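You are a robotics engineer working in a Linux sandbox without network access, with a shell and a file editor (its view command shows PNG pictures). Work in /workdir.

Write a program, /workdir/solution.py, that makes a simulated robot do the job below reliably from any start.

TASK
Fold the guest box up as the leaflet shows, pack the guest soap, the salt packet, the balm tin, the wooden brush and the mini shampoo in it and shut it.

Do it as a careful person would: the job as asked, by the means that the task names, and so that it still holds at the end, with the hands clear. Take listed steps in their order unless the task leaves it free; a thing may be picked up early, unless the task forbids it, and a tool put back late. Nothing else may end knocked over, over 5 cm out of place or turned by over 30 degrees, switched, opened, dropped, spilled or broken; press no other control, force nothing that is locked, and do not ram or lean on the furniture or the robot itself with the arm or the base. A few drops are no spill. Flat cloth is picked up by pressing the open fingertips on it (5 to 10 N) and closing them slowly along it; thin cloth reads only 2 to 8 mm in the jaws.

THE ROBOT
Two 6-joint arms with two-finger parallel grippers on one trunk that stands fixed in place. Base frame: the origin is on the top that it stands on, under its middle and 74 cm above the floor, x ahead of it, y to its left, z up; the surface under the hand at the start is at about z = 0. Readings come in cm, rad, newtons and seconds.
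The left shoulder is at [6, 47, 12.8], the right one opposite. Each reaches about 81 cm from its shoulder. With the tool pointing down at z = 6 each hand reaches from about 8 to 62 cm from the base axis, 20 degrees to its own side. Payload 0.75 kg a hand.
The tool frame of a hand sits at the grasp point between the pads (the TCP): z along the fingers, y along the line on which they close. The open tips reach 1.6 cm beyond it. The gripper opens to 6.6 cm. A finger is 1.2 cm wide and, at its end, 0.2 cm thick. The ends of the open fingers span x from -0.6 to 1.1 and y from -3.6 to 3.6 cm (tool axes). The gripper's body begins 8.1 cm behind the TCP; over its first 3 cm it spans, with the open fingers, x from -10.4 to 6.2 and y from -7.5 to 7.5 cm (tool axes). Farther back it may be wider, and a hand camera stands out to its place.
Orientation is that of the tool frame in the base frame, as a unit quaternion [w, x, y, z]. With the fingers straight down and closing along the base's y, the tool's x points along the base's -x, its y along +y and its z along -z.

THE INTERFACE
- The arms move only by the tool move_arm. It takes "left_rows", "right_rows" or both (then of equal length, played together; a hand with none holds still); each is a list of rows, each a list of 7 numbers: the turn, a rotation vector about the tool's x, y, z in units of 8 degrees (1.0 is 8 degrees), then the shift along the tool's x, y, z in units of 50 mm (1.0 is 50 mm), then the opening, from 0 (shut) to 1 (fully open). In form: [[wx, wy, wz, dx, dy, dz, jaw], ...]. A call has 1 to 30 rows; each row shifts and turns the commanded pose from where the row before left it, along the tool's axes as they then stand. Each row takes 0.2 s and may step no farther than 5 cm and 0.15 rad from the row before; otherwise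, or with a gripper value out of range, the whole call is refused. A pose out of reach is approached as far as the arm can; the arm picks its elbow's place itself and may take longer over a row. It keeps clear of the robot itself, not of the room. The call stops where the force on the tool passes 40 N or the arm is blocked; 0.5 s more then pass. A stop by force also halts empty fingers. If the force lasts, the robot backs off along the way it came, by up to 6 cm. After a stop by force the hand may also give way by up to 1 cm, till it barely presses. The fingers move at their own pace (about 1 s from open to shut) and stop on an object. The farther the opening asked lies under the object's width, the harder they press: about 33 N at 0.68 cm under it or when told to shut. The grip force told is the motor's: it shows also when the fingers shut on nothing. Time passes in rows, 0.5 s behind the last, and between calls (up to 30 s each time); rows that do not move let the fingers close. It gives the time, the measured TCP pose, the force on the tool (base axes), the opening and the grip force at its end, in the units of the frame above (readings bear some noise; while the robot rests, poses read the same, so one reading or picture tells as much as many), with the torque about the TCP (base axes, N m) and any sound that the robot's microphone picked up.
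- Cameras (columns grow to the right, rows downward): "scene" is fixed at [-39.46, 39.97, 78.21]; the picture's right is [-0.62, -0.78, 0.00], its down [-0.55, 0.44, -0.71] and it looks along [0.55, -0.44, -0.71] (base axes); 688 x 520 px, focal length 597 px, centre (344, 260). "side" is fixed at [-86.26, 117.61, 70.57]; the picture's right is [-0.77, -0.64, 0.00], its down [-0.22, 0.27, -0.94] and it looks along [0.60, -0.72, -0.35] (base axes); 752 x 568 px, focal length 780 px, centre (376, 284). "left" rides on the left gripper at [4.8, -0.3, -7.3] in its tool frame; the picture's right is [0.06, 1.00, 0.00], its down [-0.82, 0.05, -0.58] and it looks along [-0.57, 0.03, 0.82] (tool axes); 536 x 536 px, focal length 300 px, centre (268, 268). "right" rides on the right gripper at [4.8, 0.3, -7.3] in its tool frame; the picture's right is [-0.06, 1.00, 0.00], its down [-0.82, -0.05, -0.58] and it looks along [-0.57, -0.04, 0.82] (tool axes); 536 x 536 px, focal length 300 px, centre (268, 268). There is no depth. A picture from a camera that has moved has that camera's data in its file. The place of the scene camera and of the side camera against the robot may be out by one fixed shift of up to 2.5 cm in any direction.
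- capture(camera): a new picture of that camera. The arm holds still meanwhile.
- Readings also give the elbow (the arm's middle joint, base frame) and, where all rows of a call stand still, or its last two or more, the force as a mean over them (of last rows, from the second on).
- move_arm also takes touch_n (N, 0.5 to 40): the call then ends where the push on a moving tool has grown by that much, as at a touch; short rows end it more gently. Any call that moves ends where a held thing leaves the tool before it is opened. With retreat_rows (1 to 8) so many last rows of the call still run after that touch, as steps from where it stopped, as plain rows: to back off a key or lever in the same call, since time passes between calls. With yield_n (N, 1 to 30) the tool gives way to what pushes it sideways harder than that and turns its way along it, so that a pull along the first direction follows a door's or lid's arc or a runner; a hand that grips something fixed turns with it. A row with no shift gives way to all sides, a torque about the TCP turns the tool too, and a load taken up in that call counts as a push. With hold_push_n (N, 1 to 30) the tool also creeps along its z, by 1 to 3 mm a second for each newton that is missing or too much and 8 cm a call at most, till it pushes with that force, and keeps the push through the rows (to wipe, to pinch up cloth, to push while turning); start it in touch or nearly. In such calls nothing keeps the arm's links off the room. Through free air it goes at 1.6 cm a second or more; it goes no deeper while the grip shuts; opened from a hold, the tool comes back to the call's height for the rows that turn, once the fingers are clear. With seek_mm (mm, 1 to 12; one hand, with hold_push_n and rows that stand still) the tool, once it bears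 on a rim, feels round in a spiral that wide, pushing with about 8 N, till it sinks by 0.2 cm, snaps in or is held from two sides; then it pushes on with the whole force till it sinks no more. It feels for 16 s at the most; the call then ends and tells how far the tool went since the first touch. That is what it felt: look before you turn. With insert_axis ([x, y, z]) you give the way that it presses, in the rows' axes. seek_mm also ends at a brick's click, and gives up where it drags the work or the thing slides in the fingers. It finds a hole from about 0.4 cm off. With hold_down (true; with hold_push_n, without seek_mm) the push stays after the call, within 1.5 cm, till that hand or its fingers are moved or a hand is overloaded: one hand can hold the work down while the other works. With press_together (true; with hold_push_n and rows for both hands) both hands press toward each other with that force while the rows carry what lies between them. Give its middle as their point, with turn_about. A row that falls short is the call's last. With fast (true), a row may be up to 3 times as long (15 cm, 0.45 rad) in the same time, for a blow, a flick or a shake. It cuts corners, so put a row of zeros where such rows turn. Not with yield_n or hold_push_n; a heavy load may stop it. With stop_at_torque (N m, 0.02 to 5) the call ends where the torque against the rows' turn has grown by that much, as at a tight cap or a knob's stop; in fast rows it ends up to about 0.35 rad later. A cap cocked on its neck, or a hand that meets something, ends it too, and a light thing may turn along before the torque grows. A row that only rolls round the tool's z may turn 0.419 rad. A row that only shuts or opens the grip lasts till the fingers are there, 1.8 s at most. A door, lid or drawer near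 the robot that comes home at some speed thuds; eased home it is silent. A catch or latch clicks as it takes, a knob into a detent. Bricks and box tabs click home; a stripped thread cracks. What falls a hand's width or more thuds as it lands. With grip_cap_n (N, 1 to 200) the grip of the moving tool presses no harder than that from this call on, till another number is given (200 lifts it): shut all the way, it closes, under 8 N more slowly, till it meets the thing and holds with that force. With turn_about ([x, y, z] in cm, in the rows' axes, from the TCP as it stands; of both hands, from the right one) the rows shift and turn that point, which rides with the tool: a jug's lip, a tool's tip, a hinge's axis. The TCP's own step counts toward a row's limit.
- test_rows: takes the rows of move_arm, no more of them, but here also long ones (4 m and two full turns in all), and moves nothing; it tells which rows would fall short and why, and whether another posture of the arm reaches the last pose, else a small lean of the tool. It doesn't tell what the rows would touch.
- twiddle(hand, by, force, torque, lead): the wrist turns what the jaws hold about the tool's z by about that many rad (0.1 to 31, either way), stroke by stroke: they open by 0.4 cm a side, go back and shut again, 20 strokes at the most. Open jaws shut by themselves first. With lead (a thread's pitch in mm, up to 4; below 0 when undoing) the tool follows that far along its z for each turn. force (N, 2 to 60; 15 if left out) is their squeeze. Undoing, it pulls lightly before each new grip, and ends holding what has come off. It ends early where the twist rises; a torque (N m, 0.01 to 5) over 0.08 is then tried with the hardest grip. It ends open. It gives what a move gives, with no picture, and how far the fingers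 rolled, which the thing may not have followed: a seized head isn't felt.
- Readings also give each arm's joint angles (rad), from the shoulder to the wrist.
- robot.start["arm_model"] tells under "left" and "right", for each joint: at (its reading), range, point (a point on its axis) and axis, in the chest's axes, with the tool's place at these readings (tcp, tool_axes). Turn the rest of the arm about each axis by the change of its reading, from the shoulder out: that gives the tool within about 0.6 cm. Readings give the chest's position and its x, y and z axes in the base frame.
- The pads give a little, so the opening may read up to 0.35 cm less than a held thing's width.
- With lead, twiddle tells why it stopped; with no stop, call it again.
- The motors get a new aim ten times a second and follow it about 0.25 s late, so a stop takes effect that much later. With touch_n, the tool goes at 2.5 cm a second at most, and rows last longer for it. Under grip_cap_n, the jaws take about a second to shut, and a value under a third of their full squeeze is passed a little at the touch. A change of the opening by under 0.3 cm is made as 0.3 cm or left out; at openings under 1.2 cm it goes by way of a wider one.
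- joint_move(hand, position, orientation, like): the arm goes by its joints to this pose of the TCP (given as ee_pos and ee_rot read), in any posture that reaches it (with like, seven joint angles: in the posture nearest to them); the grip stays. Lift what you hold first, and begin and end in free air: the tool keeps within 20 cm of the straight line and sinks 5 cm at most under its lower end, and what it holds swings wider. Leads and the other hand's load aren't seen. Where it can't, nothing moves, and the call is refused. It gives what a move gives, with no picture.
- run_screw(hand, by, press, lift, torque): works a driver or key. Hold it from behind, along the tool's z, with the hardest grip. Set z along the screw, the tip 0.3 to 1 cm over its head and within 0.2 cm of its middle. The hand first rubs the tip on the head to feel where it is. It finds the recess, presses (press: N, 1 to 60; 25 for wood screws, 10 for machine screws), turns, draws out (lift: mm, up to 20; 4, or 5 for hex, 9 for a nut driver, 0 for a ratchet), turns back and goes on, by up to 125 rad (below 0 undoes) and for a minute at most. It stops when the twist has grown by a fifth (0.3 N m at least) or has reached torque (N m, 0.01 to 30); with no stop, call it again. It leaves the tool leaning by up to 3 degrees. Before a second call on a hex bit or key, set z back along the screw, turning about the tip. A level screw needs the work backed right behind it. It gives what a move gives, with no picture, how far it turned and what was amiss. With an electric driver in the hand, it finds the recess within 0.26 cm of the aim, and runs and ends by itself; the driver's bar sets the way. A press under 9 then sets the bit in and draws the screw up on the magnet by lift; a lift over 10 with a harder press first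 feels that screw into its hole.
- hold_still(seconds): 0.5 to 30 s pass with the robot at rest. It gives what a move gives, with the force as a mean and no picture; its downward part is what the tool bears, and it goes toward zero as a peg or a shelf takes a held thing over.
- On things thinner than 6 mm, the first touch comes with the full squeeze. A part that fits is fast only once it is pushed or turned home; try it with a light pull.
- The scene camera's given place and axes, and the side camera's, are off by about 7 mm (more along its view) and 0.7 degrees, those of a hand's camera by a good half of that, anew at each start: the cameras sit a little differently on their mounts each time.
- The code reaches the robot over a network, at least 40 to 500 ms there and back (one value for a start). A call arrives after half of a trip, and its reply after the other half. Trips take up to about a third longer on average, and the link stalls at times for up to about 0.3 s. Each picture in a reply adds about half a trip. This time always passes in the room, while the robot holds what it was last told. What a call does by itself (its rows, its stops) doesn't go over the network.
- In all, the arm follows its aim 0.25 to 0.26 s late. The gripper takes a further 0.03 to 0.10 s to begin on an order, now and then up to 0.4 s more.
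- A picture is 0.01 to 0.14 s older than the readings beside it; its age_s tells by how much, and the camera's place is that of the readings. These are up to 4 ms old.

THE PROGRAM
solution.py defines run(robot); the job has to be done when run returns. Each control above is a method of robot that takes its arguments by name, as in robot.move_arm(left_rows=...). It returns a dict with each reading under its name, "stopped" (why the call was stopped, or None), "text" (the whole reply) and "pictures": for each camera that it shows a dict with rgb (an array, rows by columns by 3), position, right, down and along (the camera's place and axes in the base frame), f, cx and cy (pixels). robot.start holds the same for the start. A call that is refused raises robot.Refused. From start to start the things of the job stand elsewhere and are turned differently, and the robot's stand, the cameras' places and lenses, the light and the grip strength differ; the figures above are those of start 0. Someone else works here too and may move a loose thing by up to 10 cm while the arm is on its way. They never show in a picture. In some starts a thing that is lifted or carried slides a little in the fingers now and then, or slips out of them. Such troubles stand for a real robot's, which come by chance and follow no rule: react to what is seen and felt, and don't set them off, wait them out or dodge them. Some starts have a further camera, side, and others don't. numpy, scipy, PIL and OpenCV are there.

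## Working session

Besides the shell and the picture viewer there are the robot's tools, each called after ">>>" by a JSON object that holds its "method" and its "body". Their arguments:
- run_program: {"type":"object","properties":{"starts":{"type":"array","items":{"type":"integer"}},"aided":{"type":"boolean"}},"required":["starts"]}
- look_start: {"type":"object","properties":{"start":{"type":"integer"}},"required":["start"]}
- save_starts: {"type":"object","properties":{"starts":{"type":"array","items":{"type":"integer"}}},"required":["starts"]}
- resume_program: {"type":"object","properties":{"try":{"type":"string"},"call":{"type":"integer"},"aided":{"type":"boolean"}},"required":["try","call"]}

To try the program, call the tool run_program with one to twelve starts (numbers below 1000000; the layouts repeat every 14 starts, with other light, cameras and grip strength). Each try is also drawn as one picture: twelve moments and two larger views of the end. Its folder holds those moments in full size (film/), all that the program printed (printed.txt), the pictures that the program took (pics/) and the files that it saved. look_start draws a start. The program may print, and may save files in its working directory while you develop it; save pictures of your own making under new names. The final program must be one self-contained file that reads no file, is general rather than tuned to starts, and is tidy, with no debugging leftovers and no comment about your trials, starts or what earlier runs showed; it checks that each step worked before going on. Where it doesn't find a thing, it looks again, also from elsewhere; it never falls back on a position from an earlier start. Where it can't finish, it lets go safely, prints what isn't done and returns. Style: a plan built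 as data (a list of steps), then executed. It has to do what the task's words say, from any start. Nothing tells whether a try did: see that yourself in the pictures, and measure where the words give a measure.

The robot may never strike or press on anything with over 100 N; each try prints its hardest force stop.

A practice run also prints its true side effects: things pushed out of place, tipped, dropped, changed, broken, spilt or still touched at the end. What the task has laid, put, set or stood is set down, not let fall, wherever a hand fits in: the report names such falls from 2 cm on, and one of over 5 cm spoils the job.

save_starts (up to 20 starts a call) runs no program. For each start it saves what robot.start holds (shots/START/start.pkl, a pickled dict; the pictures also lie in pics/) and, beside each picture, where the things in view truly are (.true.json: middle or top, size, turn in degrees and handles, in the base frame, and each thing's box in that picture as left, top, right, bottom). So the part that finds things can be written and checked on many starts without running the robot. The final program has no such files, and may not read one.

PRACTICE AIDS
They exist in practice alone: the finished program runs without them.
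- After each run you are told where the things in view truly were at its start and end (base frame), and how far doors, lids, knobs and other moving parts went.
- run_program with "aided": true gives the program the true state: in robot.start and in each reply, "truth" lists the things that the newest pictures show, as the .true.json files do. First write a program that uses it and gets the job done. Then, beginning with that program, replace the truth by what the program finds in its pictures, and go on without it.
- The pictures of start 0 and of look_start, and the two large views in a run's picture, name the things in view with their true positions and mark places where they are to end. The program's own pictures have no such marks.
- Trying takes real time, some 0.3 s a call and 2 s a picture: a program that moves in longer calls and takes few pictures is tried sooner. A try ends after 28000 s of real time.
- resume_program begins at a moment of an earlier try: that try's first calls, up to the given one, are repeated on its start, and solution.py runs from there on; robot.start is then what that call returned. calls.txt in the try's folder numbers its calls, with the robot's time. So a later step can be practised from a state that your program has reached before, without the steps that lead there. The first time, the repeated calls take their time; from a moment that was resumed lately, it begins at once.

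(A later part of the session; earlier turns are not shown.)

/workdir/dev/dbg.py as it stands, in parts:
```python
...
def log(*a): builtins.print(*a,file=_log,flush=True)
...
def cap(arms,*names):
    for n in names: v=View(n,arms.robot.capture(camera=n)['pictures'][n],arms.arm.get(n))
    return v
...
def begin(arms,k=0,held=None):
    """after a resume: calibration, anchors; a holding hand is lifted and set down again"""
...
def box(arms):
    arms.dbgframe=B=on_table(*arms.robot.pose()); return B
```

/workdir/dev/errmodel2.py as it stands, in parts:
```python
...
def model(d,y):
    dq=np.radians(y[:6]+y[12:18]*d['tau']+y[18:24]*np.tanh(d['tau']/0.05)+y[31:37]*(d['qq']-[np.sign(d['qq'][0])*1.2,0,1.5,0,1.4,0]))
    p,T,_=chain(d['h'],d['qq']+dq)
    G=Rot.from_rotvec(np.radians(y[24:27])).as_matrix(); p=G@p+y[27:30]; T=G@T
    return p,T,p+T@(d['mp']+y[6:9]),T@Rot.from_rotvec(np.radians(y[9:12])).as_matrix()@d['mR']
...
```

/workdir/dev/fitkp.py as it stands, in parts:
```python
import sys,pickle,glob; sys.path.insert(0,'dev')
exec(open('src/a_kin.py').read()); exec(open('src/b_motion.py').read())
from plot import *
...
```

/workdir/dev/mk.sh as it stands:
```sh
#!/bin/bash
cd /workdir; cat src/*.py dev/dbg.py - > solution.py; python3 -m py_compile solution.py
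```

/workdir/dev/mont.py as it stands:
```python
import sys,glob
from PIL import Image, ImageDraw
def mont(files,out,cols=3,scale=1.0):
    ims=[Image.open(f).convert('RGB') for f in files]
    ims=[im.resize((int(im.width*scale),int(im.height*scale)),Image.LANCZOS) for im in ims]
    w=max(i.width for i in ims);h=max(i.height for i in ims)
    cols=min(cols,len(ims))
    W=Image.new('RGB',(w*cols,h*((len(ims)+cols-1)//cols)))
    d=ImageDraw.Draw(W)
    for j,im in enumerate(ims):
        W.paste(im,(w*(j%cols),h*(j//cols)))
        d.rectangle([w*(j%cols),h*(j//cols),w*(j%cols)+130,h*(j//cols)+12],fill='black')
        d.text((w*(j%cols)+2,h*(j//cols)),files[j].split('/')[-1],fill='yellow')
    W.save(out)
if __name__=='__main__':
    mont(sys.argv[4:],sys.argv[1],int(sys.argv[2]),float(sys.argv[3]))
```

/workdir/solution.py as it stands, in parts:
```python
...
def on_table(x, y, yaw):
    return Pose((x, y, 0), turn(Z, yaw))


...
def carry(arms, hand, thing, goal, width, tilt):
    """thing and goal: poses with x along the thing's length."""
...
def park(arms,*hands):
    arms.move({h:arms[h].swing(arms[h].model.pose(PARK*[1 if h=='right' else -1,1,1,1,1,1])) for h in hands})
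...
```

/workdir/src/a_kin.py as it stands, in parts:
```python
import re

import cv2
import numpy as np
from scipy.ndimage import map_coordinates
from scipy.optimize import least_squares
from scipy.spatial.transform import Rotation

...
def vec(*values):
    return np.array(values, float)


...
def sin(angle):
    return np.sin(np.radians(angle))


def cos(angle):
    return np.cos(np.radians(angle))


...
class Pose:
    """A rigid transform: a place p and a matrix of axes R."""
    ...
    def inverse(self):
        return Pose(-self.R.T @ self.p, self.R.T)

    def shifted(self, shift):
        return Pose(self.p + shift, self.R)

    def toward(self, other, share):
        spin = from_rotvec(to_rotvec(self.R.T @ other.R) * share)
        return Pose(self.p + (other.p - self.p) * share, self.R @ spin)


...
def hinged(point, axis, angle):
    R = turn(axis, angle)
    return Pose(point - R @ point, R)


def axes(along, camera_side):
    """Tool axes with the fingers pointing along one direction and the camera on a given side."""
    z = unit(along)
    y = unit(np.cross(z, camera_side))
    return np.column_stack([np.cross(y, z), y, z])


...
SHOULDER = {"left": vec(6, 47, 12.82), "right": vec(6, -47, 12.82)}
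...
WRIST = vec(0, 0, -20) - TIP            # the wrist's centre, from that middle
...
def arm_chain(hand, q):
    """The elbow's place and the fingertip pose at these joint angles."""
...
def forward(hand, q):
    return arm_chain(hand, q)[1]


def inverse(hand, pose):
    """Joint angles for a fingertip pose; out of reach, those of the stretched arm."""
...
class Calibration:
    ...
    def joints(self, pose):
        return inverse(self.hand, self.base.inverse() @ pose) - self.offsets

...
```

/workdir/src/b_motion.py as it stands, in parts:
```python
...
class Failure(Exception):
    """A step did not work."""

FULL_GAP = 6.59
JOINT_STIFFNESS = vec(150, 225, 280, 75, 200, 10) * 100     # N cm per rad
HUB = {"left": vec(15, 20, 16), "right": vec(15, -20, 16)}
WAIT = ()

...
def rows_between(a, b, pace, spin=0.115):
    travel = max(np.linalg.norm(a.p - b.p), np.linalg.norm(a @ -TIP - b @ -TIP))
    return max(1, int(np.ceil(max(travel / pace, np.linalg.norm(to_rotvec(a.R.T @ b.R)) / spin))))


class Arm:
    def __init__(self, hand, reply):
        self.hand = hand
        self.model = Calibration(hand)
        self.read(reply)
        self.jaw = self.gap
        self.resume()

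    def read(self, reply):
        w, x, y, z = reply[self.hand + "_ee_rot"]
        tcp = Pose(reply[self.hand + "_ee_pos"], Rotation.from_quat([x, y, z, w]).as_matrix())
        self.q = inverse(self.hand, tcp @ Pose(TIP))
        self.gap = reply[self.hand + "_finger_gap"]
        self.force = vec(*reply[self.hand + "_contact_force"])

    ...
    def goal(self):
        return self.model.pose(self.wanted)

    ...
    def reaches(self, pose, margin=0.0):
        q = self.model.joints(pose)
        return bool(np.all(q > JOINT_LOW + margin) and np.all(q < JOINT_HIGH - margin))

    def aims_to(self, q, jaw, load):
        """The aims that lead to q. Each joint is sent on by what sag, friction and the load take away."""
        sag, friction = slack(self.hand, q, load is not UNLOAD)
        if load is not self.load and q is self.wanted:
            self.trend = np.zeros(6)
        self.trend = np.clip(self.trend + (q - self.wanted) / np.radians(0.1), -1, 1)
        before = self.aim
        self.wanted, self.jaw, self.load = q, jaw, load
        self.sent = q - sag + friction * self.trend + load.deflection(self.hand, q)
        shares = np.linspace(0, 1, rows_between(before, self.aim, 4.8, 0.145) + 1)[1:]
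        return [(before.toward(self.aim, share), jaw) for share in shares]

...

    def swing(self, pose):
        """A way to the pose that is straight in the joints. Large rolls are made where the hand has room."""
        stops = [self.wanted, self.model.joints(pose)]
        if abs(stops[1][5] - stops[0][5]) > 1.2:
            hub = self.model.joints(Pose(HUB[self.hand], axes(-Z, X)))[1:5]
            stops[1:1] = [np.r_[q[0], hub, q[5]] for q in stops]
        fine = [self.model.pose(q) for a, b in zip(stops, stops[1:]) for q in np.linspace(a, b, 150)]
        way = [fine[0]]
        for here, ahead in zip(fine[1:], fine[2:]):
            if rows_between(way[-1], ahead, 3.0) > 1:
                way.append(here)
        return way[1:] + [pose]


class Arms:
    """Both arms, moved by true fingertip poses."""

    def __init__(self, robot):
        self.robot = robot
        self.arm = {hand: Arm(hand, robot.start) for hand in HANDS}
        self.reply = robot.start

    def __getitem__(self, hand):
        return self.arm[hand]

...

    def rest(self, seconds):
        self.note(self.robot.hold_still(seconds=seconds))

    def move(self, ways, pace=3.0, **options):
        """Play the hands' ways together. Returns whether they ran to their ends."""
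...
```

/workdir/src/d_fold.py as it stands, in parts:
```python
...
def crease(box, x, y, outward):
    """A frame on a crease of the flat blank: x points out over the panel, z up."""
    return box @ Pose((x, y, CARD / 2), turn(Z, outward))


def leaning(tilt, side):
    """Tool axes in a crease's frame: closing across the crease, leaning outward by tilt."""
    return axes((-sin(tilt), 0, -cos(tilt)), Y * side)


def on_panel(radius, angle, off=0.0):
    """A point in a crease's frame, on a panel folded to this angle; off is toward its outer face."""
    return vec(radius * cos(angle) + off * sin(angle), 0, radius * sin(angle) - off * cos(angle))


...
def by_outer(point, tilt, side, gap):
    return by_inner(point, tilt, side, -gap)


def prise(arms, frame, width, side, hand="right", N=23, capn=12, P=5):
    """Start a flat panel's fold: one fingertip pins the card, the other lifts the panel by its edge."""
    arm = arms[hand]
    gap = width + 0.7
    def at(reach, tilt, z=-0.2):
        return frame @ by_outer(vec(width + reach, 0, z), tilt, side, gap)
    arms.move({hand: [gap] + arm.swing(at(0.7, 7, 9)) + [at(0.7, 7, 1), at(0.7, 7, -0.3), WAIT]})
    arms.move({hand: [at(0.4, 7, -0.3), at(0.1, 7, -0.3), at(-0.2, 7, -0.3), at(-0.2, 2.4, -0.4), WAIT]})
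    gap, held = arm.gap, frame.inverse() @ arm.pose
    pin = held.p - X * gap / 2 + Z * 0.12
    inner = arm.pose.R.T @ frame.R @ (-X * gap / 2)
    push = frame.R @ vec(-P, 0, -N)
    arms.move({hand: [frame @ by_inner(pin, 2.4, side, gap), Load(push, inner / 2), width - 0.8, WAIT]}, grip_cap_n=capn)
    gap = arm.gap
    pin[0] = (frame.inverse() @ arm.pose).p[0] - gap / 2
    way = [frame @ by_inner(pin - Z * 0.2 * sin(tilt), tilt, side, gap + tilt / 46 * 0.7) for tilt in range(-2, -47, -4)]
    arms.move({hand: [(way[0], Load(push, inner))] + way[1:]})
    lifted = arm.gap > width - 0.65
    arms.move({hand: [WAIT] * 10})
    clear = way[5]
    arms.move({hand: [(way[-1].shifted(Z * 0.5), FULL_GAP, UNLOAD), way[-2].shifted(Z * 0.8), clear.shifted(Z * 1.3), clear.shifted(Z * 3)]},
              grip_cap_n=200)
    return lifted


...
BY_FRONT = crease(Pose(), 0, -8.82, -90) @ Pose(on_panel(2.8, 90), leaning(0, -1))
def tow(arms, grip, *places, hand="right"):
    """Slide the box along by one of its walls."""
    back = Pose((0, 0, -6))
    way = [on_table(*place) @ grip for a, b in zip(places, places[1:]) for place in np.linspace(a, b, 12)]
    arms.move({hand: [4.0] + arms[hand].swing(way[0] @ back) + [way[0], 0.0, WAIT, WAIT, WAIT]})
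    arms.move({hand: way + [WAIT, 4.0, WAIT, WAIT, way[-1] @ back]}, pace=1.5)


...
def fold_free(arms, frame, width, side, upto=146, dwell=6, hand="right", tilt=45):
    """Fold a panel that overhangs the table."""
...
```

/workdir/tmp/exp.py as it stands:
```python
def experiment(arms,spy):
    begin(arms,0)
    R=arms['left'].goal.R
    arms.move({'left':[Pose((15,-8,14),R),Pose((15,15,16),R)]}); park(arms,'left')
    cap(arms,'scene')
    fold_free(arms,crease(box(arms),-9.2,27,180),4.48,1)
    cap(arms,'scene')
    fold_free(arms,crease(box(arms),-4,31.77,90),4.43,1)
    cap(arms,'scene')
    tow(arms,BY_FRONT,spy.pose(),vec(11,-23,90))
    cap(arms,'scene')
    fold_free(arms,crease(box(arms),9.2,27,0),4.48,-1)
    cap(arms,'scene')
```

>>> {"method": "resume_program", "body": {"try": "060_start0", "call": 217, "aided": true}}

```text
start 0: the program ran to its end; ended at 667 s after 10 calls; force stops 0; side effects: none; picture: runs/061_start0/film.png
truly, at the start (base frame, cm): guest box middle [6.9, -17.6, 0.2], turned -6.0 degrees; guest soap middle [36.8, -44.6, 1.1], turned 117.0 degrees; guest box inside top [6.9, -17.5, 0.3], turned -6.0 degrees; salt packet middle [38.5, 27.4, 1.1], turned -124.0 degrees; balm tin middle [25.6, -33.0, 1.0], turned 54.0 degrees; wooden brush middle [4.0, 30.7, 1.1], turned 99.0 degrees; mini shampoo middle [23.2, 28.4, 1.1], turned -113.0 degrees; guest box leaflet middle [38.9, -0.6, 13.3], turned -77.0 degrees; guest box right lid wing middle [20.5, 4.6, 0.2], turned to 0.0 degrees (shut 90.0, open 0.0); guest box right side middle [19.2, -18.9, 0.2], turned to 0.0 degrees (shut 90.0, open 0.0); guest box right front ear middle [18.0, -30.6, 0.2], turned to -0.0 degrees (shut 90.0, open 0.0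); guest box right back ear middle [20.3, -7.2, 0.2], turned to 0.0 degrees (shut 90.0, open 0.0); guest box lid flap middle [10.3, 16.2, 0.2], turned to 0.0 degrees (shut 90.0, open 0.0); guest box lid middle [9.2, 5.4, 0.2], turned to 0.0 degrees (shut 90.0, open 0.0); pocket tissue pack middle [54.0, 37.0, 5.3], turned -98.0 degrees; guest box front wall middle [5.7, -29.4, 0.2], turned to -0.0 degrees (shut 90.0, open 0.0)
truly, at the end (base frame, cm): guest box middle [13.1, -15.0, 0.2], turned 90.0 degrees; guest soap middle [8.9, -19.6, 1.4], turned -90.0 degrees; guest box inside top [12.9, -15.0, 0.3], turned 90.0 degrees; salt packet middle [38.5, 27.4, 1.1], turned -124.0 degrees; balm tin middle [16.1, -20.1, 1.3], turned 90.0 degrees; wooden brush middle [4.0, 30.7, 1.1], turned 99.0 degrees; mini shampoo middle [7.3, -11.0, 1.4], turned -90.0 degrees; guest box lid middle [-10.1, -15.0, 0.2], turned to -0.4 degrees (shut 90.0, open 0.0); guest box right lid wing middle [-10.4, -3.7, 0.2], turned to 0.5 degrees (shut 90.0, open 0.0); guest box lid flap middle [-18.9, -14.9, 2.3], turned to 86.0 degrees (shut 90.0, open 0.0); guest box right back ear middle [3.4, -8.1, 2.8], turned to 72.9 degrees (shut 90.0, open 0.0); guest box back wall middle [1.2, -15.0, 0.2], turned to 0.2 degrees (shut 90.0, open 0.0); guest box left lid wing middle [-10.5, -24.3, 2.2], turned to 85.3 degrees (shut 90.0, open 0.0); guest box left back ear middle [3.8, -21.8, 2.8], turned to 81.3 degrees (shut 90.0, open 0.0); guest box right side middle [13.1, -5.4, 2.8], turned to 89.4 degrees (shut 90.0, open 0.0); guest box left side middle [13.0, -24.7, 2.8], turned to 89.8 degrees (shut 90.0, open 0.0)
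truly, parts that move: guest box right lid wing turns from 90 (shut) to 0 (open) degrees: 0 at the start, 0 to 0.5 on the way, 0.5 at the end; guest box right side turns from 90 (shut) to 0 (open) degrees: 0 at the start, 0 to 89.4 on the way, 89.4 at the end; guest box right front ear turns from 90 (shut) to 0 (open) degrees: -0 at the start, -0 to -0 on the way, -0 at the end; guest box right back ear turns from 90 (shut) to 0 (open) degrees: 0 at the start, 0 to 72.9 on the way, 72.9 at the end; guest box lid flap turns from 90 (shut) to 0 (open) degrees: 0 at the start, 0 to 146.1 on the way, 86 at the end; guest box lid turns from 90 (shut) to 0 (open) degrees: 0 at the start, -1.6 to 0.7 on the way, -0.4 at the end; guest box front wall turns from 90 (shut) to 0 (open) degrees: -0 at the start, -0 to 89.5 on the way, 89.5 at the end; guest box back wall turns from 90 (shut) to 0 (open) degrees: 0.1 at the start, -0 to 0.9 on the way, 0.2 at the end
```

```bash
/workdir/dev/lg | sed -E 's/ [LR]BE=[0-9]+//g'
```

```text
runs/061_start0/
#3 cap scene | 13.1 -14.9 90 BW=1 LLW=85 L=-2
#4 644s r at -4.0 34.3 -0.5 err 0.0 0.3 0.0 F 2 3 -0 gap 4.28 0 | 13.1 -14.9 90 BW=1 LLW=85 L=-2
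#5 648s r at -4.1 33.6 2.1 err -0.1 0.0 0.1 F 0 0 -1 gap 0.19 33 | 13.3 -15.0 90 LLW=85 LF=42
#6 653s r at -4.0 29.7 1.5 err -0.0 0.0 -0.1 F 1 1 3 gap 0.17 33 | 13.0 -14.9 90 BW=1 LLW=85 L=-2 LF=146
#8 664s r at -4.0 31.9 10.6 err -0.0 0.0 -0.1 F -0 0 -1 gap 2.98 0 | 13.1 -15.0 90 LLW=85 LF=86
#9 cap scene | 13.1 -15.0 90 LLW=85 LF=86
   !! ["right hand out of reach, approached as far as the arm can: row 6 (row 6: the arm would meet the robot's body; short by 2.0 cm and 0.0 rad)"]
#10 666s r at 2.2 20.8 10.2 err 0.0 0.0 0.0 F 3 1 0 gap 3.97 0 | 13.1 -15.0 90 LLW=85 LF=86
FAIL stopped
```

```bash
cd /workdir && python3 - <<'EOF'
s=open('src/b_motion.py').read()
a=s.index('    def swing('); b=s.index('class Arms')
s=s[:a].rstrip()+'\n\n\n'+s[b:]
s=s.replace('''HUB = {"left": vec(15, 20, 16), "right": vec(15, -20, 16)}
''','')
s=s.replace('''class Arm:
''','''# Spheres (x, y, z, radius) that stand for a hand, in its fingertip frame, and for the robot's fixed parts.
HAND_SHAPE = np.array([(0, 2.5, -1, 1.3), (0, -2.5, -1, 1.3), (0, 3, -5, 2.5), (0, -3, -5, 2.5), (0, 6, -10, 2.3),
                       (0, -6, -10, 2.3), (4.2, 0, -9, 2.3), (-8.5, 0, -13.7, 3.4), (0, 0, -14, 4), (*WRIST, 4)])
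ROBOT_SHAPE = np.vstack([np.linspace((0, 0, 0, 5), (0, 0, 10, 4), 4), np.linspace((0, 0, 10, 3), (-16, 0, 58, 3), 17),
                         *(np.linspace((6, y, 0, 9.5), (6, y, 13, 9.5), 3) for y in (47, -47)),
                         *((-7, y, 2, 6.5) for y in (47, -47))])


def arm_shape(hand, q):
    elbow, pose = arm_chain(hand, q)
    return np.vstack([np.c_[pose @ HAND_SHAPE[:, :3], HAND_SHAPE[:, 3]], np.linspace((*(pose @ WRIST), 4), (*elbow, 4), 7)])


def distance(a, b):
    return (cdist(a[:, :3], b[:, :3]) - a[:, 3:] - b[:, 3]).min()


class Arm:
''')
s=s.replace('''        self.reply = robot.start

''','''        self.reply = robot.start
        self.obstacles = {"robot": ROBOT_SHAPE}

''')
s=s.replace('''    def rest(self''','''    def clearance(self, hand, q):
        other = next(arm for arm in self.arm.values() if arm.hand != hand)
        return distance(arm_shape(hand, q), np.vstack([arm_shape(other.hand, other.q), *self.obstacles.values()]))

    def route(self, hand, pose):
        """A way through free air to the pose, made of stretches that are straight in the joints."""
        arm = self.arm[hand]
        ends = [arm.wanted, arm.model.joints(pose)]
        lane = np.arctan2(-SHOULDER[hand][1], 10)
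        stops = ends + [
            np.r_[waist, inverse(hand, Pose(SHOULDER[hand] + spot, axes(-Z, -X)))[1:5], end[5]]
            for waist in (ends[0][0], ends[1][0], lane) for spot in ((27, 0, 4), (42, 0, 2), (24, 0, 20)) for end in ends]
        room = [min(2.0, self.clearance(hand, q)) for q in ends] + [2.0] * len(stops)
        lowest = min(9, *(forward(hand, q).p[2] for q in ends)) - 0.5

        def travel(chain):
            return sum(np.linalg.norm((stops[a] - stops[b]) * (3, 3, 2, 1, 1, 1)) + 0.1 for a, b in zip(chain, chain[1:]))

        @cache
        def free(a, b):
            shares = np.linspace(0, 1, 3 + int(8 * travel((a, b))))
            return all(self.clearance(hand, q) > min(room[a], room[b]) - 0.3 and forward(hand, q).p[2] > lowest
                       for q in stops[a] + np.outer(shares, stops[b] - stops[a]))

        chains = sorted(((0, *via, 1) for count in range(3) for via in permutations(range(2, len(stops)), count)), key=travel)
        chain = next((chain for chain in chains if all(map(free, chain, chain[1:]))), None)
        if chain is None or not arm.reaches(pose):
            raise Failure(f"the {hand} hand has no free way to {pose.p.round(1)}")
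        fine = [arm.model.pose(q) for a, b in zip(chain, chain[1:]) for q in np.linspace(stops[a], stops[b], 150)]
        way = [fine[0]]
        for here, ahead in zip(fine[1:], fine[2:]):
            if rows_between(way[-1], ahead, 3.0) > 1:
                way.append(here)
        return way[1:] + [pose]

    def rest(self''')
open('src/b_motion.py','w').write(s)
s=open('src/a_kin.py').read()
s=s.replace('import re\n','import re\nfrom functools import cache\nfrom itertools import permutations\n').replace('from scipy.spatial.transform','from scipy.spatial.distance import cdist\nfrom scipy.spatial.transform')
open('src/a_kin.py','w').write(s)
import re
for f in ('src/d_fold.py','dev/dbg.py'):
    s=open(f).read()
    s=re.sub(r'arms\[(\w+)\]\.swing\(',r'arms.route(\1, ',s).replace('arm.swing(','arms.route(hand, ')
    open(f,'w').write(s)
EOF
python3 --version
dev/mk.sh <<'EOF'
def experiment(arms,spy):
    begin(arms,0)
    tow(arms,BY_FRONT,spy.pose(),vec(11,-23,90))
    cap(arms,'scene')
    fold_free(arms,crease(box(arms),9.2,27,0),4.48,-1)
    cap(arms,'scene')
    B=box(arms)
    g=B@Pose((3.5,-8.82,2.8),axes(-Z*cos(40)-X*sin(40),X))
    arms.move({'left':[4.0]+arms.route('left',g.shifted(7*Z))+[g,0.0,WAIT,WAIT]})
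    h='right'
    def lid(back,top): return B@hinged(vec(0,9.15,0.15),X,back)@hinged(vec(0,14.48,0.15),X,top)
    def pinch(back,flap): return crease(lid(back,8*(back>0)),-4,31.77,90)@Pose(on_panel(2.6,flap),leaning(90-flap,-1))
    arms.move({h:[3.5]+arms.route(h,pinch(0,86).shifted(7*Z))+[pinch(0,86),0.0,WAIT,WAIT]})
    cap(arms,'scene')
    for b in range(0,91,15): log(b,arms[h].model.joints(pinch(b,80)),arms.clearance(h,arms[h].model.joints(pinch(b,80))))
EOF
```

```text
Python 3.13.15
```

>>> {"method": "resume_program", "body": {"try": "061_start0", "call": 226, "aided": true}}

```text
start 0: the program ran to its end; ended at 679 s after 6 calls; force stops 0; side effects: none; picture: runs/062_start0/film.png
truly, at the start (base frame, cm): guest box middle [6.9, -17.6, 0.2], turned -6.0 degrees; guest soap middle [36.8, -44.6, 1.1], turned 117.0 degrees; guest box inside top [6.9, -17.5, 0.3], turned -6.0 degrees; salt packet middle [38.5, 27.4, 1.1], turned -124.0 degrees; balm tin middle [25.6, -33.0, 1.0], turned 54.0 degrees; wooden brush middle [4.0, 30.7, 1.1], turned 99.0 degrees; mini shampoo middle [23.2, 28.4, 1.1], turned -113.0 degrees; guest box leaflet middle [38.9, -0.6, 13.3], turned -77.0 degrees; guest box right lid wing middle [20.5, 4.6, 0.2], turned to 0.0 degrees (shut 90.0, open 0.0); guest box right side middle [19.2, -18.9, 0.2], turned to 0.0 degrees (shut 90.0, open 0.0); guest box right front ear middle [18.0, -30.6, 0.2], turned to -0.0 degrees (shut 90.0, open 0.0); guest box right back ear middle [20.3, -7.2, 0.2], turned to 0.0 degrees (shut 90.0, open 0.0); guest box lid flap middle [10.3, 16.2, 0.2], turned to 0.0 degrees (shut 90.0, open 0.0); guest box lid middle [9.2, 5.4, 0.2], turned to 0.0 degrees (shut 90.0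, open 0.0); pocket tissue pack middle [54.0, 37.0, 5.3], turned -98.0 degrees; guest box front wall middle [5.7, -29.4, 0.2], turned to -0.0 degrees (shut 90.0, open 0.0)
truly, at the end (base frame, cm): guest box middle [11.2, -22.7, 0.2], turned 89.0 degrees; guest soap middle [7.0, -27.2, 1.4], turned -91.0 degrees; guest box inside top [11.0, -22.7, 0.3], turned 89.0 degrees; salt packet middle [38.5, 27.4, 1.1], turned -124.0 degrees; balm tin middle [14.2, -27.8, 1.3], turned 90.0 degrees; wooden brush middle [4.0, 30.7, 1.1], turned 99.0 degrees; mini shampoo middle [5.5, -18.7, 1.4], turned -90.0 degrees; guest box wall top middle [20.1, -22.8, 5.5], turned to 88.1 degrees (shut 90.0, open 0.0); guest box inner wall middle [19.7, -22.8, 2.9], turned to 91.1 degrees (shut 90.0, open 0.0); guest box front wall middle [20.4, -22.8, 2.8], turned to 89.5 degrees (shut 90.0, open 0.0); guest box right side middle [11.3, -13.0, 2.8], turned to 89.4 degrees (shut 90.0, open 0.0); guest box left side middle [11.1, -32.4, 2.8], turned to 89.8 degrees (shut 90.0, open 0.0); guest box left back ear middle [1.9, -29.4, 2.8], turned to 81.3 degrees (shut 90.0, open 0.0); guest box right back ear middle [1.6, -15.7, 2.8], turned to 73.0 degrees (shut 90.0, open 0.0); guest box back wall middle [-0.6, -22.6, 0.2], turned to 0.2 degrees (shut 90.0, open 0.0); guest box leaflet middle [38.9, -0.6, 13.3], turned -77.0 degrees
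truly, parts that move: guest box right lid wing turns from 90 (shut) to 0 (open) degrees: 0 at the start, 0 to 0.5 on the way, 0.5 at the end; guest box right side turns from 90 (shut) to 0 (open) degrees: 0 at the start, 0 to 89.4 on the way, 89.4 at the end; guest box right front ear turns from 90 (shut) to 0 (open) degrees: -0 at the start, -0 to -0 on the way, -0 at the end; guest box right back ear turns from 90 (shut) to 0 (open) degrees: 0 at the start, 0 to 73 on the way, 73 at the end; guest box lid flap turns from 90 (shut) to 0 (open) degrees: 0 at the start, 0 to 146.1 on the way, 86 at the end; guest box lid turns from 90 (shut) to 0 (open) degrees: 0 at the start, -1.6 to 0.7 on the way, -0.4 at the end; guest box front wall turns from 90 (shut) to 0 (open) degrees: -0 at the start, -0 to 89.5 on the way, 89.5 at the end; guest box left lid wing turns from 90 (shut) to 0 (open) degrees: 85.4 at the start, 85.3 to 85.4 on the way, 85.3 at the end
```

```bash
/workdir/dev/lg | sed -E 's/ [LR]BE=[0-9]+//g'
```

```text
runs/062_start0/
#3 cap scene | 13.1 -15.0 90 LLW=85 LF=86
#4 673s r at 22.0 -15.1 2.7 err 0.1 -0.1 -0.3 F -1 -2 4 gap 0.84 33 | 13.2 -15.0 90
#5 678s r at 19.9 -23.1 9.0 err 0.1 -0.1 0.0 F 0 0 -1 gap 4.05 0 | 11.2 -22.7 89
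#6 cap scene | 11.2 -22.7 89
FAIL the right hand has no free way to [-15.7  -9.5  10.9]
```

```bash
cd /workdir && python3 - <<'EOF'
s=open('src/d_fold.py').read()
s=s.replace('''arms.route(hand, (first @ Pose(-2 * Z)).shifted(10 * Z)) + [first @ Pose(-2 * Z), first]''','''arms.route(hand, frame @ Pose((width, 0, 9), leaning(10, side)))
               + [frame @ Pose((width, 0, 2), leaning(30, side)), first]''')
open('src/d_fold.py','w').write(s)
EOF
sed -n '/^def experiment/,$p' solution.py > tmp/exp.py; dev/mk.sh < tmp/exp.py
```

```text
(no output)
```

>>> {"method": "resume_program", "body": {"try": "061_start0", "call": 226, "aided": true}}

```text
start 0: the program ran to its end; ended at 725 s after 15 calls; force stops 0; side effects: guest box front is still touched; guest box inner is still touched; guest box flap is still touched; picture: runs/063_start0/film.png
truly, at the start (base frame, cm): guest box middle [6.9, -17.6, 0.2], turned -6.0 degrees; guest soap middle [36.8, -44.6, 1.1], turned 117.0 degrees; guest box inside top [6.9, -17.5, 0.3], turned -6.0 degrees; salt packet middle [38.5, 27.4, 1.1], turned -124.0 degrees; balm tin middle [25.6, -33.0, 1.0], turned 54.0 degrees; wooden brush middle [4.0, 30.7, 1.1], turned 99.0 degrees; mini shampoo middle [23.2, 28.4, 1.1], turned -113.0 degrees; guest box leaflet middle [38.9, -0.6, 13.3], turned -77.0 degrees; guest box right lid wing middle [20.5, 4.6, 0.2], turned to 0.0 degrees (shut 90.0, open 0.0); guest box right side middle [19.2, -18.9, 0.2], turned to 0.0 degrees (shut 90.0, open 0.0); guest box right front ear middle [18.0, -30.6, 0.2], turned to -0.0 degrees (shut 90.0, open 0.0); guest box right back ear middle [20.3, -7.2, 0.2], turned to 0.0 degrees (shut 90.0, open 0.0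); guest box lid flap middle [10.3, 16.2, 0.2], turned to 0.0 degrees (shut 90.0, open 0.0); guest box lid middle [9.2, 5.4, 0.2], turned to 0.0 degrees (shut 90.0, open 0.0); pocket tissue pack middle [54.0, 37.0, 5.3], turned -98.0 degrees; guest box front wall middle [5.7, -29.4, 0.2], turned to -0.0 degrees (shut 90.0, open 0.0)
truly, at the end (base frame, cm): guest box middle [11.4, -23.2, 0.2], turned 90.0 degrees; guest soap middle [7.2, -27.8, 1.4], turned -90.0 degrees; salt packet middle [38.5, 27.4, 1.1], turned -124.0 degrees; balm tin middle [14.4, -28.3, 1.3], turned 91.0 degrees; wooden brush middle [4.0, 30.7, 1.1], turned 99.0 degrees; mini shampoo middle [5.7, -19.2, 1.4], turned -90.0 degrees; guest box inner wall middle [19.9, -23.2, 2.9], turned to 92.3 degrees (shut 90.0, open 0.0); guest box front wall middle [20.6, -23.2, 2.8], turned to 89.5 degrees (shut 90.0, open 0.0); guest box wall top middle [20.2, -23.2, 5.5], turned to 88.3 degrees (shut 90.0, open 0.0); guest box lid flap middle [-20.5, -23.2, 2.2], turned to 87.7 degrees (shut 90.0, open 0.0); guest box left lid wing middle [-12.1, -32.6, 2.2], turned to 85.3 degrees (shut 90.0, open 0.0); guest box right side middle [11.4, -13.5, 2.8], turned to 89.4 degrees (shut 90.0, open 0.0); guest box lid middle [-11.7, -23.2, 0.1], turned to -1.2 degrees (shut 90.0, open 0.0); guest box right lid wing middle [-12.1, -13.7, 2.2], turned to 83.0 degrees (shut 90.0, open 0.0); guest box left side middle [11.4, -32.9, 2.8], turned to 89.7 degrees (shut 90.0, open 0.0); guest box right back ear middle [1.7, -16.3, 2.8], turned to 73.0 degrees (shut 90.0, open 0.0)
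truly, parts that move: guest box right lid wing turns from 90 (shut) to 0 (open) degrees: 0 at the start, 0 to 141.3 on the way, 83 at the end; guest box right side turns from 90 (shut) to 0 (open) degrees: 0 at the start, 0 to 89.4 on the way, 89.4 at the end; guest box right front ear turns from 90 (shut) to 0 (open) degrees: -0 at the start, -0 to -0 on the way, -0 at the end; guest box right back ear turns from 90 (shut) to 0 (open) degrees: 0 at the start, 0 to 73 on the way, 73 at the end; guest box lid flap turns from 90 (shut) to 0 (open) degrees: 0 at the start, 0 to 87.7 on the way, 87.7 at the end; guest box lid turns from 90 (shut) to 0 (open) degrees: 0 at the start, -1.2 to 0 on the way, -1.2 at the end; guest box front wall turns from 90 (shut) to 0 (open) degrees: -0 at the start, -0 to 89.6 on the way, 89.5 at the end; guest box left lid wing turns from 90 (shut) to 0 (open) degrees: 85.3 at the start, 85.3 to 85.3 on the way, 85.3 at the end
```

```bash
/workdir/dev/lg | sed -E 's/ [LR]BE=[0-9]+//g'
```

```text
runs/063_start0/
#3 cap scene | 13.1 -15.0 90 LLW=85 LF=86
#4 673s r at 22.0 -15.2 2.8 err 0.1 -0.1 -0.2 F -0 -0 8 gap 0.84 33 | 13.2 -15.0 90
#5 678s r at 19.9 -23.1 9.0 err 0.1 -0.1 0.0 F -0 1 -2 gap 4.05 0 | 11.2 -22.8 90
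#6 cap scene | 11.2 -22.8 90
#7 686s r at 11.5 27.0 -0.8 err 0.0 -0.0 -0.2 F -5 -2 2 gap 4.33 0 | 11.2 -22.8 90 LLW=85 LF=86
#8 694s r at 11.0 27.0 2.0 err -0.1 -0.0 0.0 F 4 2 -1 gap 0.34 14 | 11.4 -22.9 90 tilt 2 LLW=85 LF=86 RLW=35
#9 699s r at 7.1 26.9 1.5 err 0.0 -0.1 -0.1 F 1 -1 3 gap 0.3 13 | 11.5 -23.3 90 LLW=85 L=-1 LF=86 RLW=139
#11 711s r at 9.4 26.9 10.6 err 0.0 -0.1 -0.1 F -0 0 -2 gap 3.04 0 | 11.4 -23.2 90 LLW=85 L=-1 LF=86 RLW=83
#12 cap scene | 11.4 -23.2 90 LLW=85 L=-1 LF=86 RLW=83
#13 719s l at 3.6 -8.6 2.4 err 0.1 0.2 -0.4 F 1 -1 6 gap 0.84 33 | 11.4 -23.2 90 L=-1 LF=86 RLW=83
#14 725s r at -4.1 32.0 2.6 err -0.1 0.1 -0.2 F 0 4 1 gap 0.19 33 | 11.4 -23.2 90 LLW=85 L=-1 LF=88 RLW=83
#15 cap scene | 11.4 -23.2 90 LLW=85 L=-1 LF=88 RLW=83
0 [ 2.6   0.2   1.98 -0.19  1.12 -2.14] 13.684922139534297
15 [ 2.37 -0.2   2.16  0.1   1.03 -2.51] 12.701523488089563
30 [ 2.09 -0.41  2.24  0.39  1.12 -2.88] 9.825462492220616
45 [ 1.66 -0.5   2.29  0.68  1.38  2.99] 7.754205603032442
60 [ 1.23 -0.43  2.3   0.83  1.72  2.64] 6.913495380585964
75 [ 0.92 -0.22  2.27  0.85  1.99  2.38] 5.741733768040929
90 [0.74 0.05 2.21 0.81 2.18 2.18] 1.6952495108637913
```

```bash
cd /workdir && python3 - <<'EOF'
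s=open('src/b_motion.py').read()
s=s.replace('''        before = self.aim
        self.wanted, self.jaw, self.load = q, jaw, load
''','''        before = self.aim
        self.wanted, self.load = q, load
        if abs(jaw - self.jaw) > JAW_STEP:
            self.jaw = jaw if jaw > 2 * JAW_STEP else 0.0
''').replace("return [(before.toward(self.aim, share), jaw) for","return [(before.toward(self.aim, share), self.jaw) for").replace("FULL_GAP = 6.59\n","FULL_GAP = 6.59\nJAW_STEP = 0.31                         # the least change of the opening that the gripper makes directly\n")
open('src/b_motion.py','w').write(s)
EOF
dev/mk.sh <<'EOF'
def experiment(arms,spy):
    begin(arms,0)
    B=box(arms)
    g=B@Pose((3.5,-8.82,2.8),axes(-Z*cos(40)-X*sin(40),X))
    arms.move({'left':[4.0]+arms.route('left',g.shifted(7*Z))+[g,0.0,WAIT,WAIT]})
    h='right'; F=crease(B,-3,9.15,90); side=1
    def at(th,tilt=None,gap=6.5,d=2.2):
        tilt=min(50,125-th) if tilt is None else tilt
        back=min(th*0.8 if th<50 else th-10,90)
        tip=on_panel(5.33,back)+on_panel(17.44,th,0.15)-on_panel(d,max(th,90-tilt))
        return F@by_outer(tip,tilt,side,gap),gap
    for th in range(0,181,20): q=arms[h].model.joints(at(th)[0]); log(th,q,round(arms.clearance(h,q),1))
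    arms.move({h:[6.5]+arms.route(h,F@by_outer(vec(24,0,9),10,side,6.5))+[F@by_outer(vec(24,0,-1),30,side,6.5),at(0)]})
    for a,b in ((0,40),(40,90),(90,130)):
        arms.move({h:[at(th) for th in range(a+5,b+1,5)]})
    cap(arms,'scene')
    arms.move({'left':[3.0,WAIT,WAIT,g@Pose(-12*Z)]})
    arms.move({h:[at(th) for th in range(135,161,5)]+[at(164,-44,5)]})
    arms.move({h:[at(165,-44,4.2),at(166,-44,3.8)]})
    arms.move({h:[at(166,-44,3.3),WAIT]})
    cap(arms,'scene')
    arms.move({h:[at(168,-42,3.3),at(170,-38,3.3)]})
    arms.move({h:[at(172,-20,3.3),at(174,0,3.3),at(176,5,3.3)]})
    arms.move({h:[at(178,5,3.3),at(180,5,3.3),at(181,5,3.3)]})
    arms.rest(5)
    arms.move({h:[arms[h].goal.shifted(Z)]})
    arms.move({h:[arms[h].goal.shifted(10*Z)]})
    cap(arms,'scene')
EOF
```

```text
(no output)
```

>>> {"method": "resume_program", "body": {"try": "063_start0", "call": 238, "aided": true}}

```text
start 0: the program ran to its end; ended at 755 s after 21 calls; force stops 0; side effects: none; picture: runs/064_start0/film.png
truly, at the start (base frame, cm): guest box middle [6.9, -17.6, 0.2], turned -6.0 degrees; guest soap middle [36.8, -44.6, 1.1], turned 117.0 degrees; guest box inside top [6.9, -17.5, 0.3], turned -6.0 degrees; salt packet middle [38.5, 27.4, 1.1], turned -124.0 degrees; balm tin middle [25.6, -33.0, 1.0], turned 54.0 degrees; wooden brush middle [4.0, 30.7, 1.1], turned 99.0 degrees; mini shampoo middle [23.2, 28.4, 1.1], turned -113.0 degrees; guest box leaflet middle [38.9, -0.6, 13.3], turned -77.0 degrees; guest box right lid wing middle [20.5, 4.6, 0.2], turned to 0.0 degrees (shut 90.0, open 0.0); guest box right side middle [19.2, -18.9, 0.2], turned to 0.0 degrees (shut 90.0, open 0.0); guest box right front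 ear middle [18.0, -30.6, 0.2], turned to -0.0 degrees (shut 90.0, open 0.0); guest box right back ear middle [20.3, -7.2, 0.2], turned to 0.0 degrees (shut 90.0, open 0.0); guest box lid flap middle [10.3, 16.2, 0.2], turned to 0.0 degrees (shut 90.0, open 0.0); guest box lid middle [9.2, 5.4, 0.2], turned to 0.0 degrees (shut 90.0, open 0.0); pocket tissue pack middle [54.0, 37.0, 5.3], turned -98.0 degrees; guest box front wall middle [5.7, -29.4, 0.2], turned to -0.0 degrees (shut 90.0, open 0.0)
truly, at the end (base frame, cm): guest box middle [11.5, -22.8, 0.2], turned 91.0 degrees; guest soap middle [7.4, -27.5, 1.4], turned -89.0 degrees; guest box inside top [11.3, -22.8, 0.3], turned 91.0 degrees; salt packet middle [38.5, 27.4, 1.1], turned -124.0 degrees; balm tin middle [14.6, -27.9, 1.3], turned 92.0 degrees; wooden brush middle [4.0, 30.7, 1.1], turned 99.0 degrees; mini shampoo middle [5.7, -18.9, 1.4], turned -89.0 degrees; guest box wall top middle [20.3, -22.7, 5.5], turned to 87.0 degrees (shut 90.0, open 0.0); guest box right side middle [11.3, -13.1, 2.8], turned to 89.0 degrees (shut 90.0, open 0.0); guest box inner wall middle [19.9, -22.7, 2.9], turned to 92.2 degrees (shut 90.0, open 0.0); guest box front wall middle [20.6, -22.7, 2.8], turned to 89.5 degrees (shut 90.0, open 0.0); guest box left front ear middle [20.4, -29.4, 2.8], turned to 89.6 degrees (shut 90.0, open 0.0); guest box left side middle [11.6, -32.5, 2.8], turned to 89.7 degrees (shut 90.0, open 0.0); guest box leaflet middle [38.9, -0.6, 13.3], turned -77.0 degrees; guest box right back ear middle [1.7, -16.1, 2.9], turned to 73.5 degrees (shut 90.0, open 0.0); guest box left back ear middle [2.3, -29.8, 2.8], turned to 81.3 degrees (shut 90.0, open 0.0)
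truly, parts that move: guest box right lid wing turns from 90 (shut) to 0 (open) degrees: 0 at the start, 0 to 141.3 on the way, 82.9 at the end; guest box right side turns from 90 (shut) to 0 (open) degrees: 0 at the start, 0 to 89.4 on the way, 89 at the end; guest box right front ear turns from 90 (shut) to 0 (open) degrees: -0 at the start, -0 to -0 on the way, -0 at the end; guest box right back ear turns from 90 (shut) to 0 (open) degrees: 0 at the start, 0 to 73.5 on the way, 73.5 at the end; guest box lid flap turns from 90 (shut) to 0 (open) degrees: 0 at the start, 0 to 86 on the way, 85.8 at the end; guest box lid turns from 90 (shut) to 0 (open) degrees: 0 at the start, -1.1 to 31.8 on the way, 31.8 at the end; guest box front wall turns from 90 (shut) to 0 (open) degrees: -0 at the start, -0 to 90.1 on the way, 89.5 at the end; guest box left lid wing turns from 90 (shut) to 0 (open) degrees: 85.3 at the start, 85.2 to 85.3 on the way, 85.2 at the end
```

```bash
/workdir/dev/lg | sed -E 's/ [LR]BE=[0-9]+//g'
```

```text
runs/064_start0/
#3 cap scene | 11.4 -23.2 90 LLW=85 L=-1 LF=86 RLW=83
#4 721s l at 3.6 -8.7 2.3 err 0.1 0.1 -0.5 F 3 0 6 gap 0.84 33 | 11.4 -23.2 90 L=-1 LF=86 RLW=83
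0 [ 2.67  0.6   1.68 -0.47  1.67  1.15] 15.4
20 [ 2.66  0.43  1.68 -0.49  1.82  1.07] 16.9
40 [ 2.62  0.24  1.73 -0.54  1.94  0.98] 16.9
60 [ 2.54  0.06  1.81 -0.61  1.99  0.86] 14.6
80 [ 2.38 -0.17  1.93 -0.66  1.94  0.68] 11.2
100 [ 1.93 -0.43  2.04 -0.5   1.68  0.26] 8.3
120 [ 1.36 -0.45  2.08 -0.18  1.5  -0.28] 4.0
140 [ 0.94 -0.24  2.08  0.11  1.48 -0.74] 1.9
160 [ 0.73  0.08  2.04  0.28  1.53 -1.03] 0.1
180 [ 0.64  0.43  1.97  0.39  1.6  -1.22] -0.3
#5 727s r at -3.0 28.2 1.1 err -0.0 0.1 -0.0 F -2 -2 1 gap 6.54 0 | 11.4 -23.2 90 LLW=85 L=-1 LF=86 RLW=83
#6 729s r at -3.0 23.5 15.0 err -0.0 0.1 -0.2 F 2 3 -2 gap 6.55 1 | 11.4 -23.2 90 tilt 1 LLW=85 L=32 LF=86 RLW=83
#7 732s r at -3.2 7.8 22.6 err -0.2 0.2 0.1 F 2 1 1 gap 6.54 0 | 11.4 -23.2 90 LLW=85
#8 734s r at -3.1 -3.6 17.1 err -0.1 0.1 0.1 F -0 0 2 gap 6.54 0 | 11.4 -23.2 90 LLW=85
#9 cap scene | 11.4 -23.2 90 LLW=85
#10 737s l at 11.3 -8.6 11.9 err 0.1 0.2 -0.1 F -5 -1 1 gap 3.04 0 | 11.5 -22.8 91 LLW=85
#11 739s r at -2.9 -7.4 8.3 err 0.1 -0.2 0.2 F -2 2 -1 gap 5.04 0 | 11.5 -22.8 91 LLW=85
#12 740s r at -3.0 -7.1 7.9 err -0.0 -0.1 -0.1 F 1 -2 -0 gap 3.84 0 | 11.5 -22.8 91 LLW=85
#13 742s r at -3.0 -6.9 8.1 err -0.0 -0.1 -0.0 F 2 -3 -1 gap 3.34 0 | 11.5 -22.8 91 LLW=85
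#14 cap scene | 11.5 -22.8 91 LLW=85
#15 743s r at -3.1 -7.2 7.2 err -0.1 -0.0 -0.0 F 1 -2 -0 gap 3.34 0 | 11.5 -22.8 91 LLW=85
#16 745s r at -3.0 -7.7 6.9 err -0.0 -0.0 0.1 F 2 -2 -1 gap 3.34 0 | 11.5 -22.8 91 LLW=85
#17 747s r at -3.0 -7.8 5.6 err -0.0 -0.0 0.1 F 0 0 2 gap 3.34 0 | 11.5 -22.8 91 LLW=85
#19 753s r at -3.0 -7.8 6.5 err 0.0 -0.0 0.0 F -0 -0 -3 gap 3.34 0 | 11.5 -22.8 91 LLW=85
#20 755s r at -3.1 -7.6 16.4 err -0.1 0.1 -0.1 F -0 0 -2 gap 3.34 0 | 11.5 -22.8 91 RLW=83
#21 cap scene | 11.5 -22.8 91 RLW=83
```

```bash
cd /workdir && ls runs/064_start0/film; python3 dev/mont.py tmp/a.png 2 0.9 runs/064_start0/c009_scene.png runs/064_start0/c014_scene.png $(ls runs/064_start0/film/* | tail -2 | head -1) runs/064_start0/c021_scene.png
```

```text
00_664s.png
01_699s.png
02_699s.png
03_711s.png
04_713s.png
05_713s.png
06_734s.png
07_734s.png
08_742s.png
09_755s.png
10_755s.png
11_755s.png
```

View /workdir/tmp/a.png

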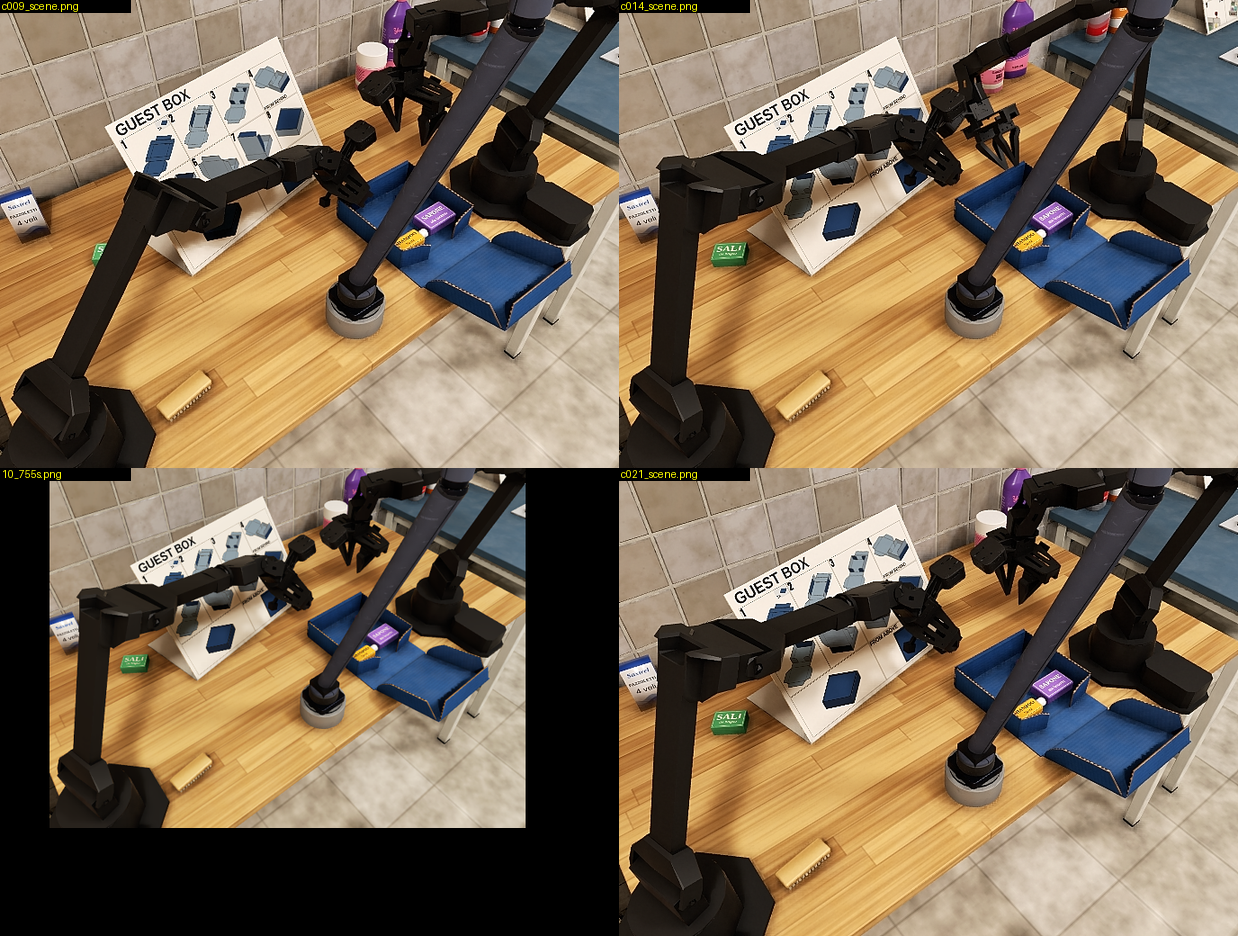

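```bash
cd /workdir && sed -n '/^def experiment/,$p' solution.py | sed 's/^def experiment/def closing/; /begin(arms/d; /for th in range(0,181/d' > dev/closing.py
cat dev/closing.py - <<'EOF' | dev/mk.sh
def experiment(arms,spy):
    begin(arms,0); cap(arms,'side'); arms.quiet=1
    for h,n,w,g,tilt in (('right','guest soap',5,(-4.5,-3.1,180),0),('right','balm tin',5,(-5.5,3.2,180),0),
        ('left','wooden brush',3,(2,6.2,0),20),('left','salt packet',4.2,(4.5,-3.5,0),15),('left','mini shampoo',3.4,(4.2,1.6,0),15)):
        t=spy.T[n]
        if n=='wooden brush': park(arms,'right')
        carry(arms,h,on_table(*t['centre'][:2],t['yaw']),box(arms)@on_table(*g),w,tilt)
    park(arms,'left')
    cap(arms,'scene')
    fold_free(arms,crease(box(arms),-9.2,27,180),4.48,1)
    cap(arms,'scene')
    fold_free(arms,crease(box(arms),-4,31.77,90),4.43,1)
    cap(arms,'scene')
    tow(arms,BY_FRONT,spy.pose(),vec(11,-23,90))
    cap(arms,'scene')
    fold_free(arms,crease(box(arms),9.2,27,0),4.48,-1)
    cap(arms,'scene'); arms.quiet=0
    closing(arms,spy)
EOF
```

```text
(no output)
```

>>> {"method": "resume_program", "body": {"try": "058_start0", "call": 189, "aided": true}}

```text
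start 0: the program ran to its end; ended at 587 s after 15 calls; force stops 0; side effects: none; picture: runs/065_start0/film.png
truly, at the start (base frame, cm): guest box middle [6.9, -17.6, 0.2], turned -6.0 degrees; guest soap middle [36.8, -44.6, 1.1], turned 117.0 degrees; guest box inside top [6.9, -17.5, 0.3], turned -6.0 degrees; salt packet middle [38.5, 27.4, 1.1], turned -124.0 degrees; balm tin middle [25.6, -33.0, 1.0], turned 54.0 degrees; wooden brush middle [4.0, 30.7, 1.1], turned 99.0 degrees; mini shampoo middle [23.2, 28.4, 1.1], turned -113.0 degrees; guest box leaflet middle [38.9, -0.6, 13.3], turned -77.0 degrees; guest box right lid wing middle [20.5, 4.6, 0.2], turned to 0.0 degrees (shut 90.0, open 0.0); guest box right side middle [19.2, -18.9, 0.2], turned to 0.0 degrees (shut 90.0, open 0.0); guest box right front ear middle [18.0, -30.6, 0.2], turned to -0.0 degrees (shut 90.0, open 0.0); guest box right back ear middle [20.3, -7.2, 0.2], turned to 0.0 degrees (shut 90.0, open 0.0); guest box lid flap middle [10.3, 16.2, 0.2], turned to 0.0 degrees (shut 90.0, open 0.0); guest box lid middle [9.2, 5.4, 0.2], turned to 0.0 degrees (shut 90.0, open 0.0); pocket tissue pack middle [54.0, 37.0, 5.3], turned -98.0 degrees; guest box front wall middle [5.7, -29.4, 0.2], turned to -0.0 degrees (shut 90.0, open 0.0)
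truly, at the end (base frame, cm): guest box middle [12.6, -15.0, 0.2], turned 89.0 degrees; guest soap middle [15.8, -19.6, 1.4], turned -90.0 degrees; guest box inside top [12.4, -15.0, 0.3], turned 89.0 degrees; salt packet middle [38.5, 27.4, 1.1], turned -124.0 degrees; balm tin middle [9.4, -20.5, 1.3], turned 90.0 degrees; wooden brush middle [4.0, 30.7, 1.1], turned 99.0 degrees; mini shampoo middle [23.2, 28.4, 1.1], turned -113.0 degrees; guest box left side middle [12.5, -24.7, 2.8], turned to 89.8 degrees (shut 90.0, open 0.0); guest box wall top middle [21.4, -15.1, 5.5], turned to 90.0 degrees (shut 90.0, open 0.0); guest box right side middle [12.7, -5.3, 2.8], turned to 89.4 degrees (shut 90.0, open 0.0); guest box right lid wing middle [-10.8, -3.5, 0.2], turned to 0.2 degrees (shut 90.0, open 0.0); guest box right back ear middle [3.8, -8.2, 2.8], turned to 89.1 degrees (shut 90.0, open 0.0); guest box left back ear middle [3.6, -21.6, 2.8], turned to 89.1 degrees (shut 90.0, open 0.0); guest box inner wall middle [21.1, -15.1, 2.8], turned to 89.2 degrees (shut 90.0, open 0.0); guest box front wall middle [21.8, -15.1, 2.8], turned to 89.5 degrees (shut 90.0, open 0.0); guest box back wall middle [0.8, -14.9, 0.2], turned to 0.1 degrees (shut 90.0, open 0.0)
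truly, parts that move: guest box right lid wing turns from 90 (shut) to 0 (open) degrees: 0 at the start, 0 to 0.2 on the way, 0.2 at the end; guest box right side turns from 90 (shut) to 0 (open) degrees: 0 at the start, 0 to 89.5 on the way, 89.4 at the end; guest box right front ear turns from 90 (shut) to 0 (open) degrees: -0 at the start, -0 to -0 on the way, -0 at the end; guest box right back ear turns from 90 (shut) to 0 (open) degrees: 0 at the start, 0 to 89.1 on the way, 89.1 at the end; guest box lid flap turns from 90 (shut) to 0 (open) degrees: 0 at the start, 0 to 0 on the way, 0 at the end; guest box lid turns from 90 (shut) to 0 (open) degrees: 0 at the start, -0.1 to 0 on the way, -0.1 at the end; guest box front wall turns from 90 (shut) to 0 (open) degrees: -0 at the start, -0 to 89.6 on the way, 89.5 at the end; guest box wall top turns from 90 (shut) to 0 (open) degrees: 91.4 at the start, 90 to 91.4 on the way, 90 at the end
```

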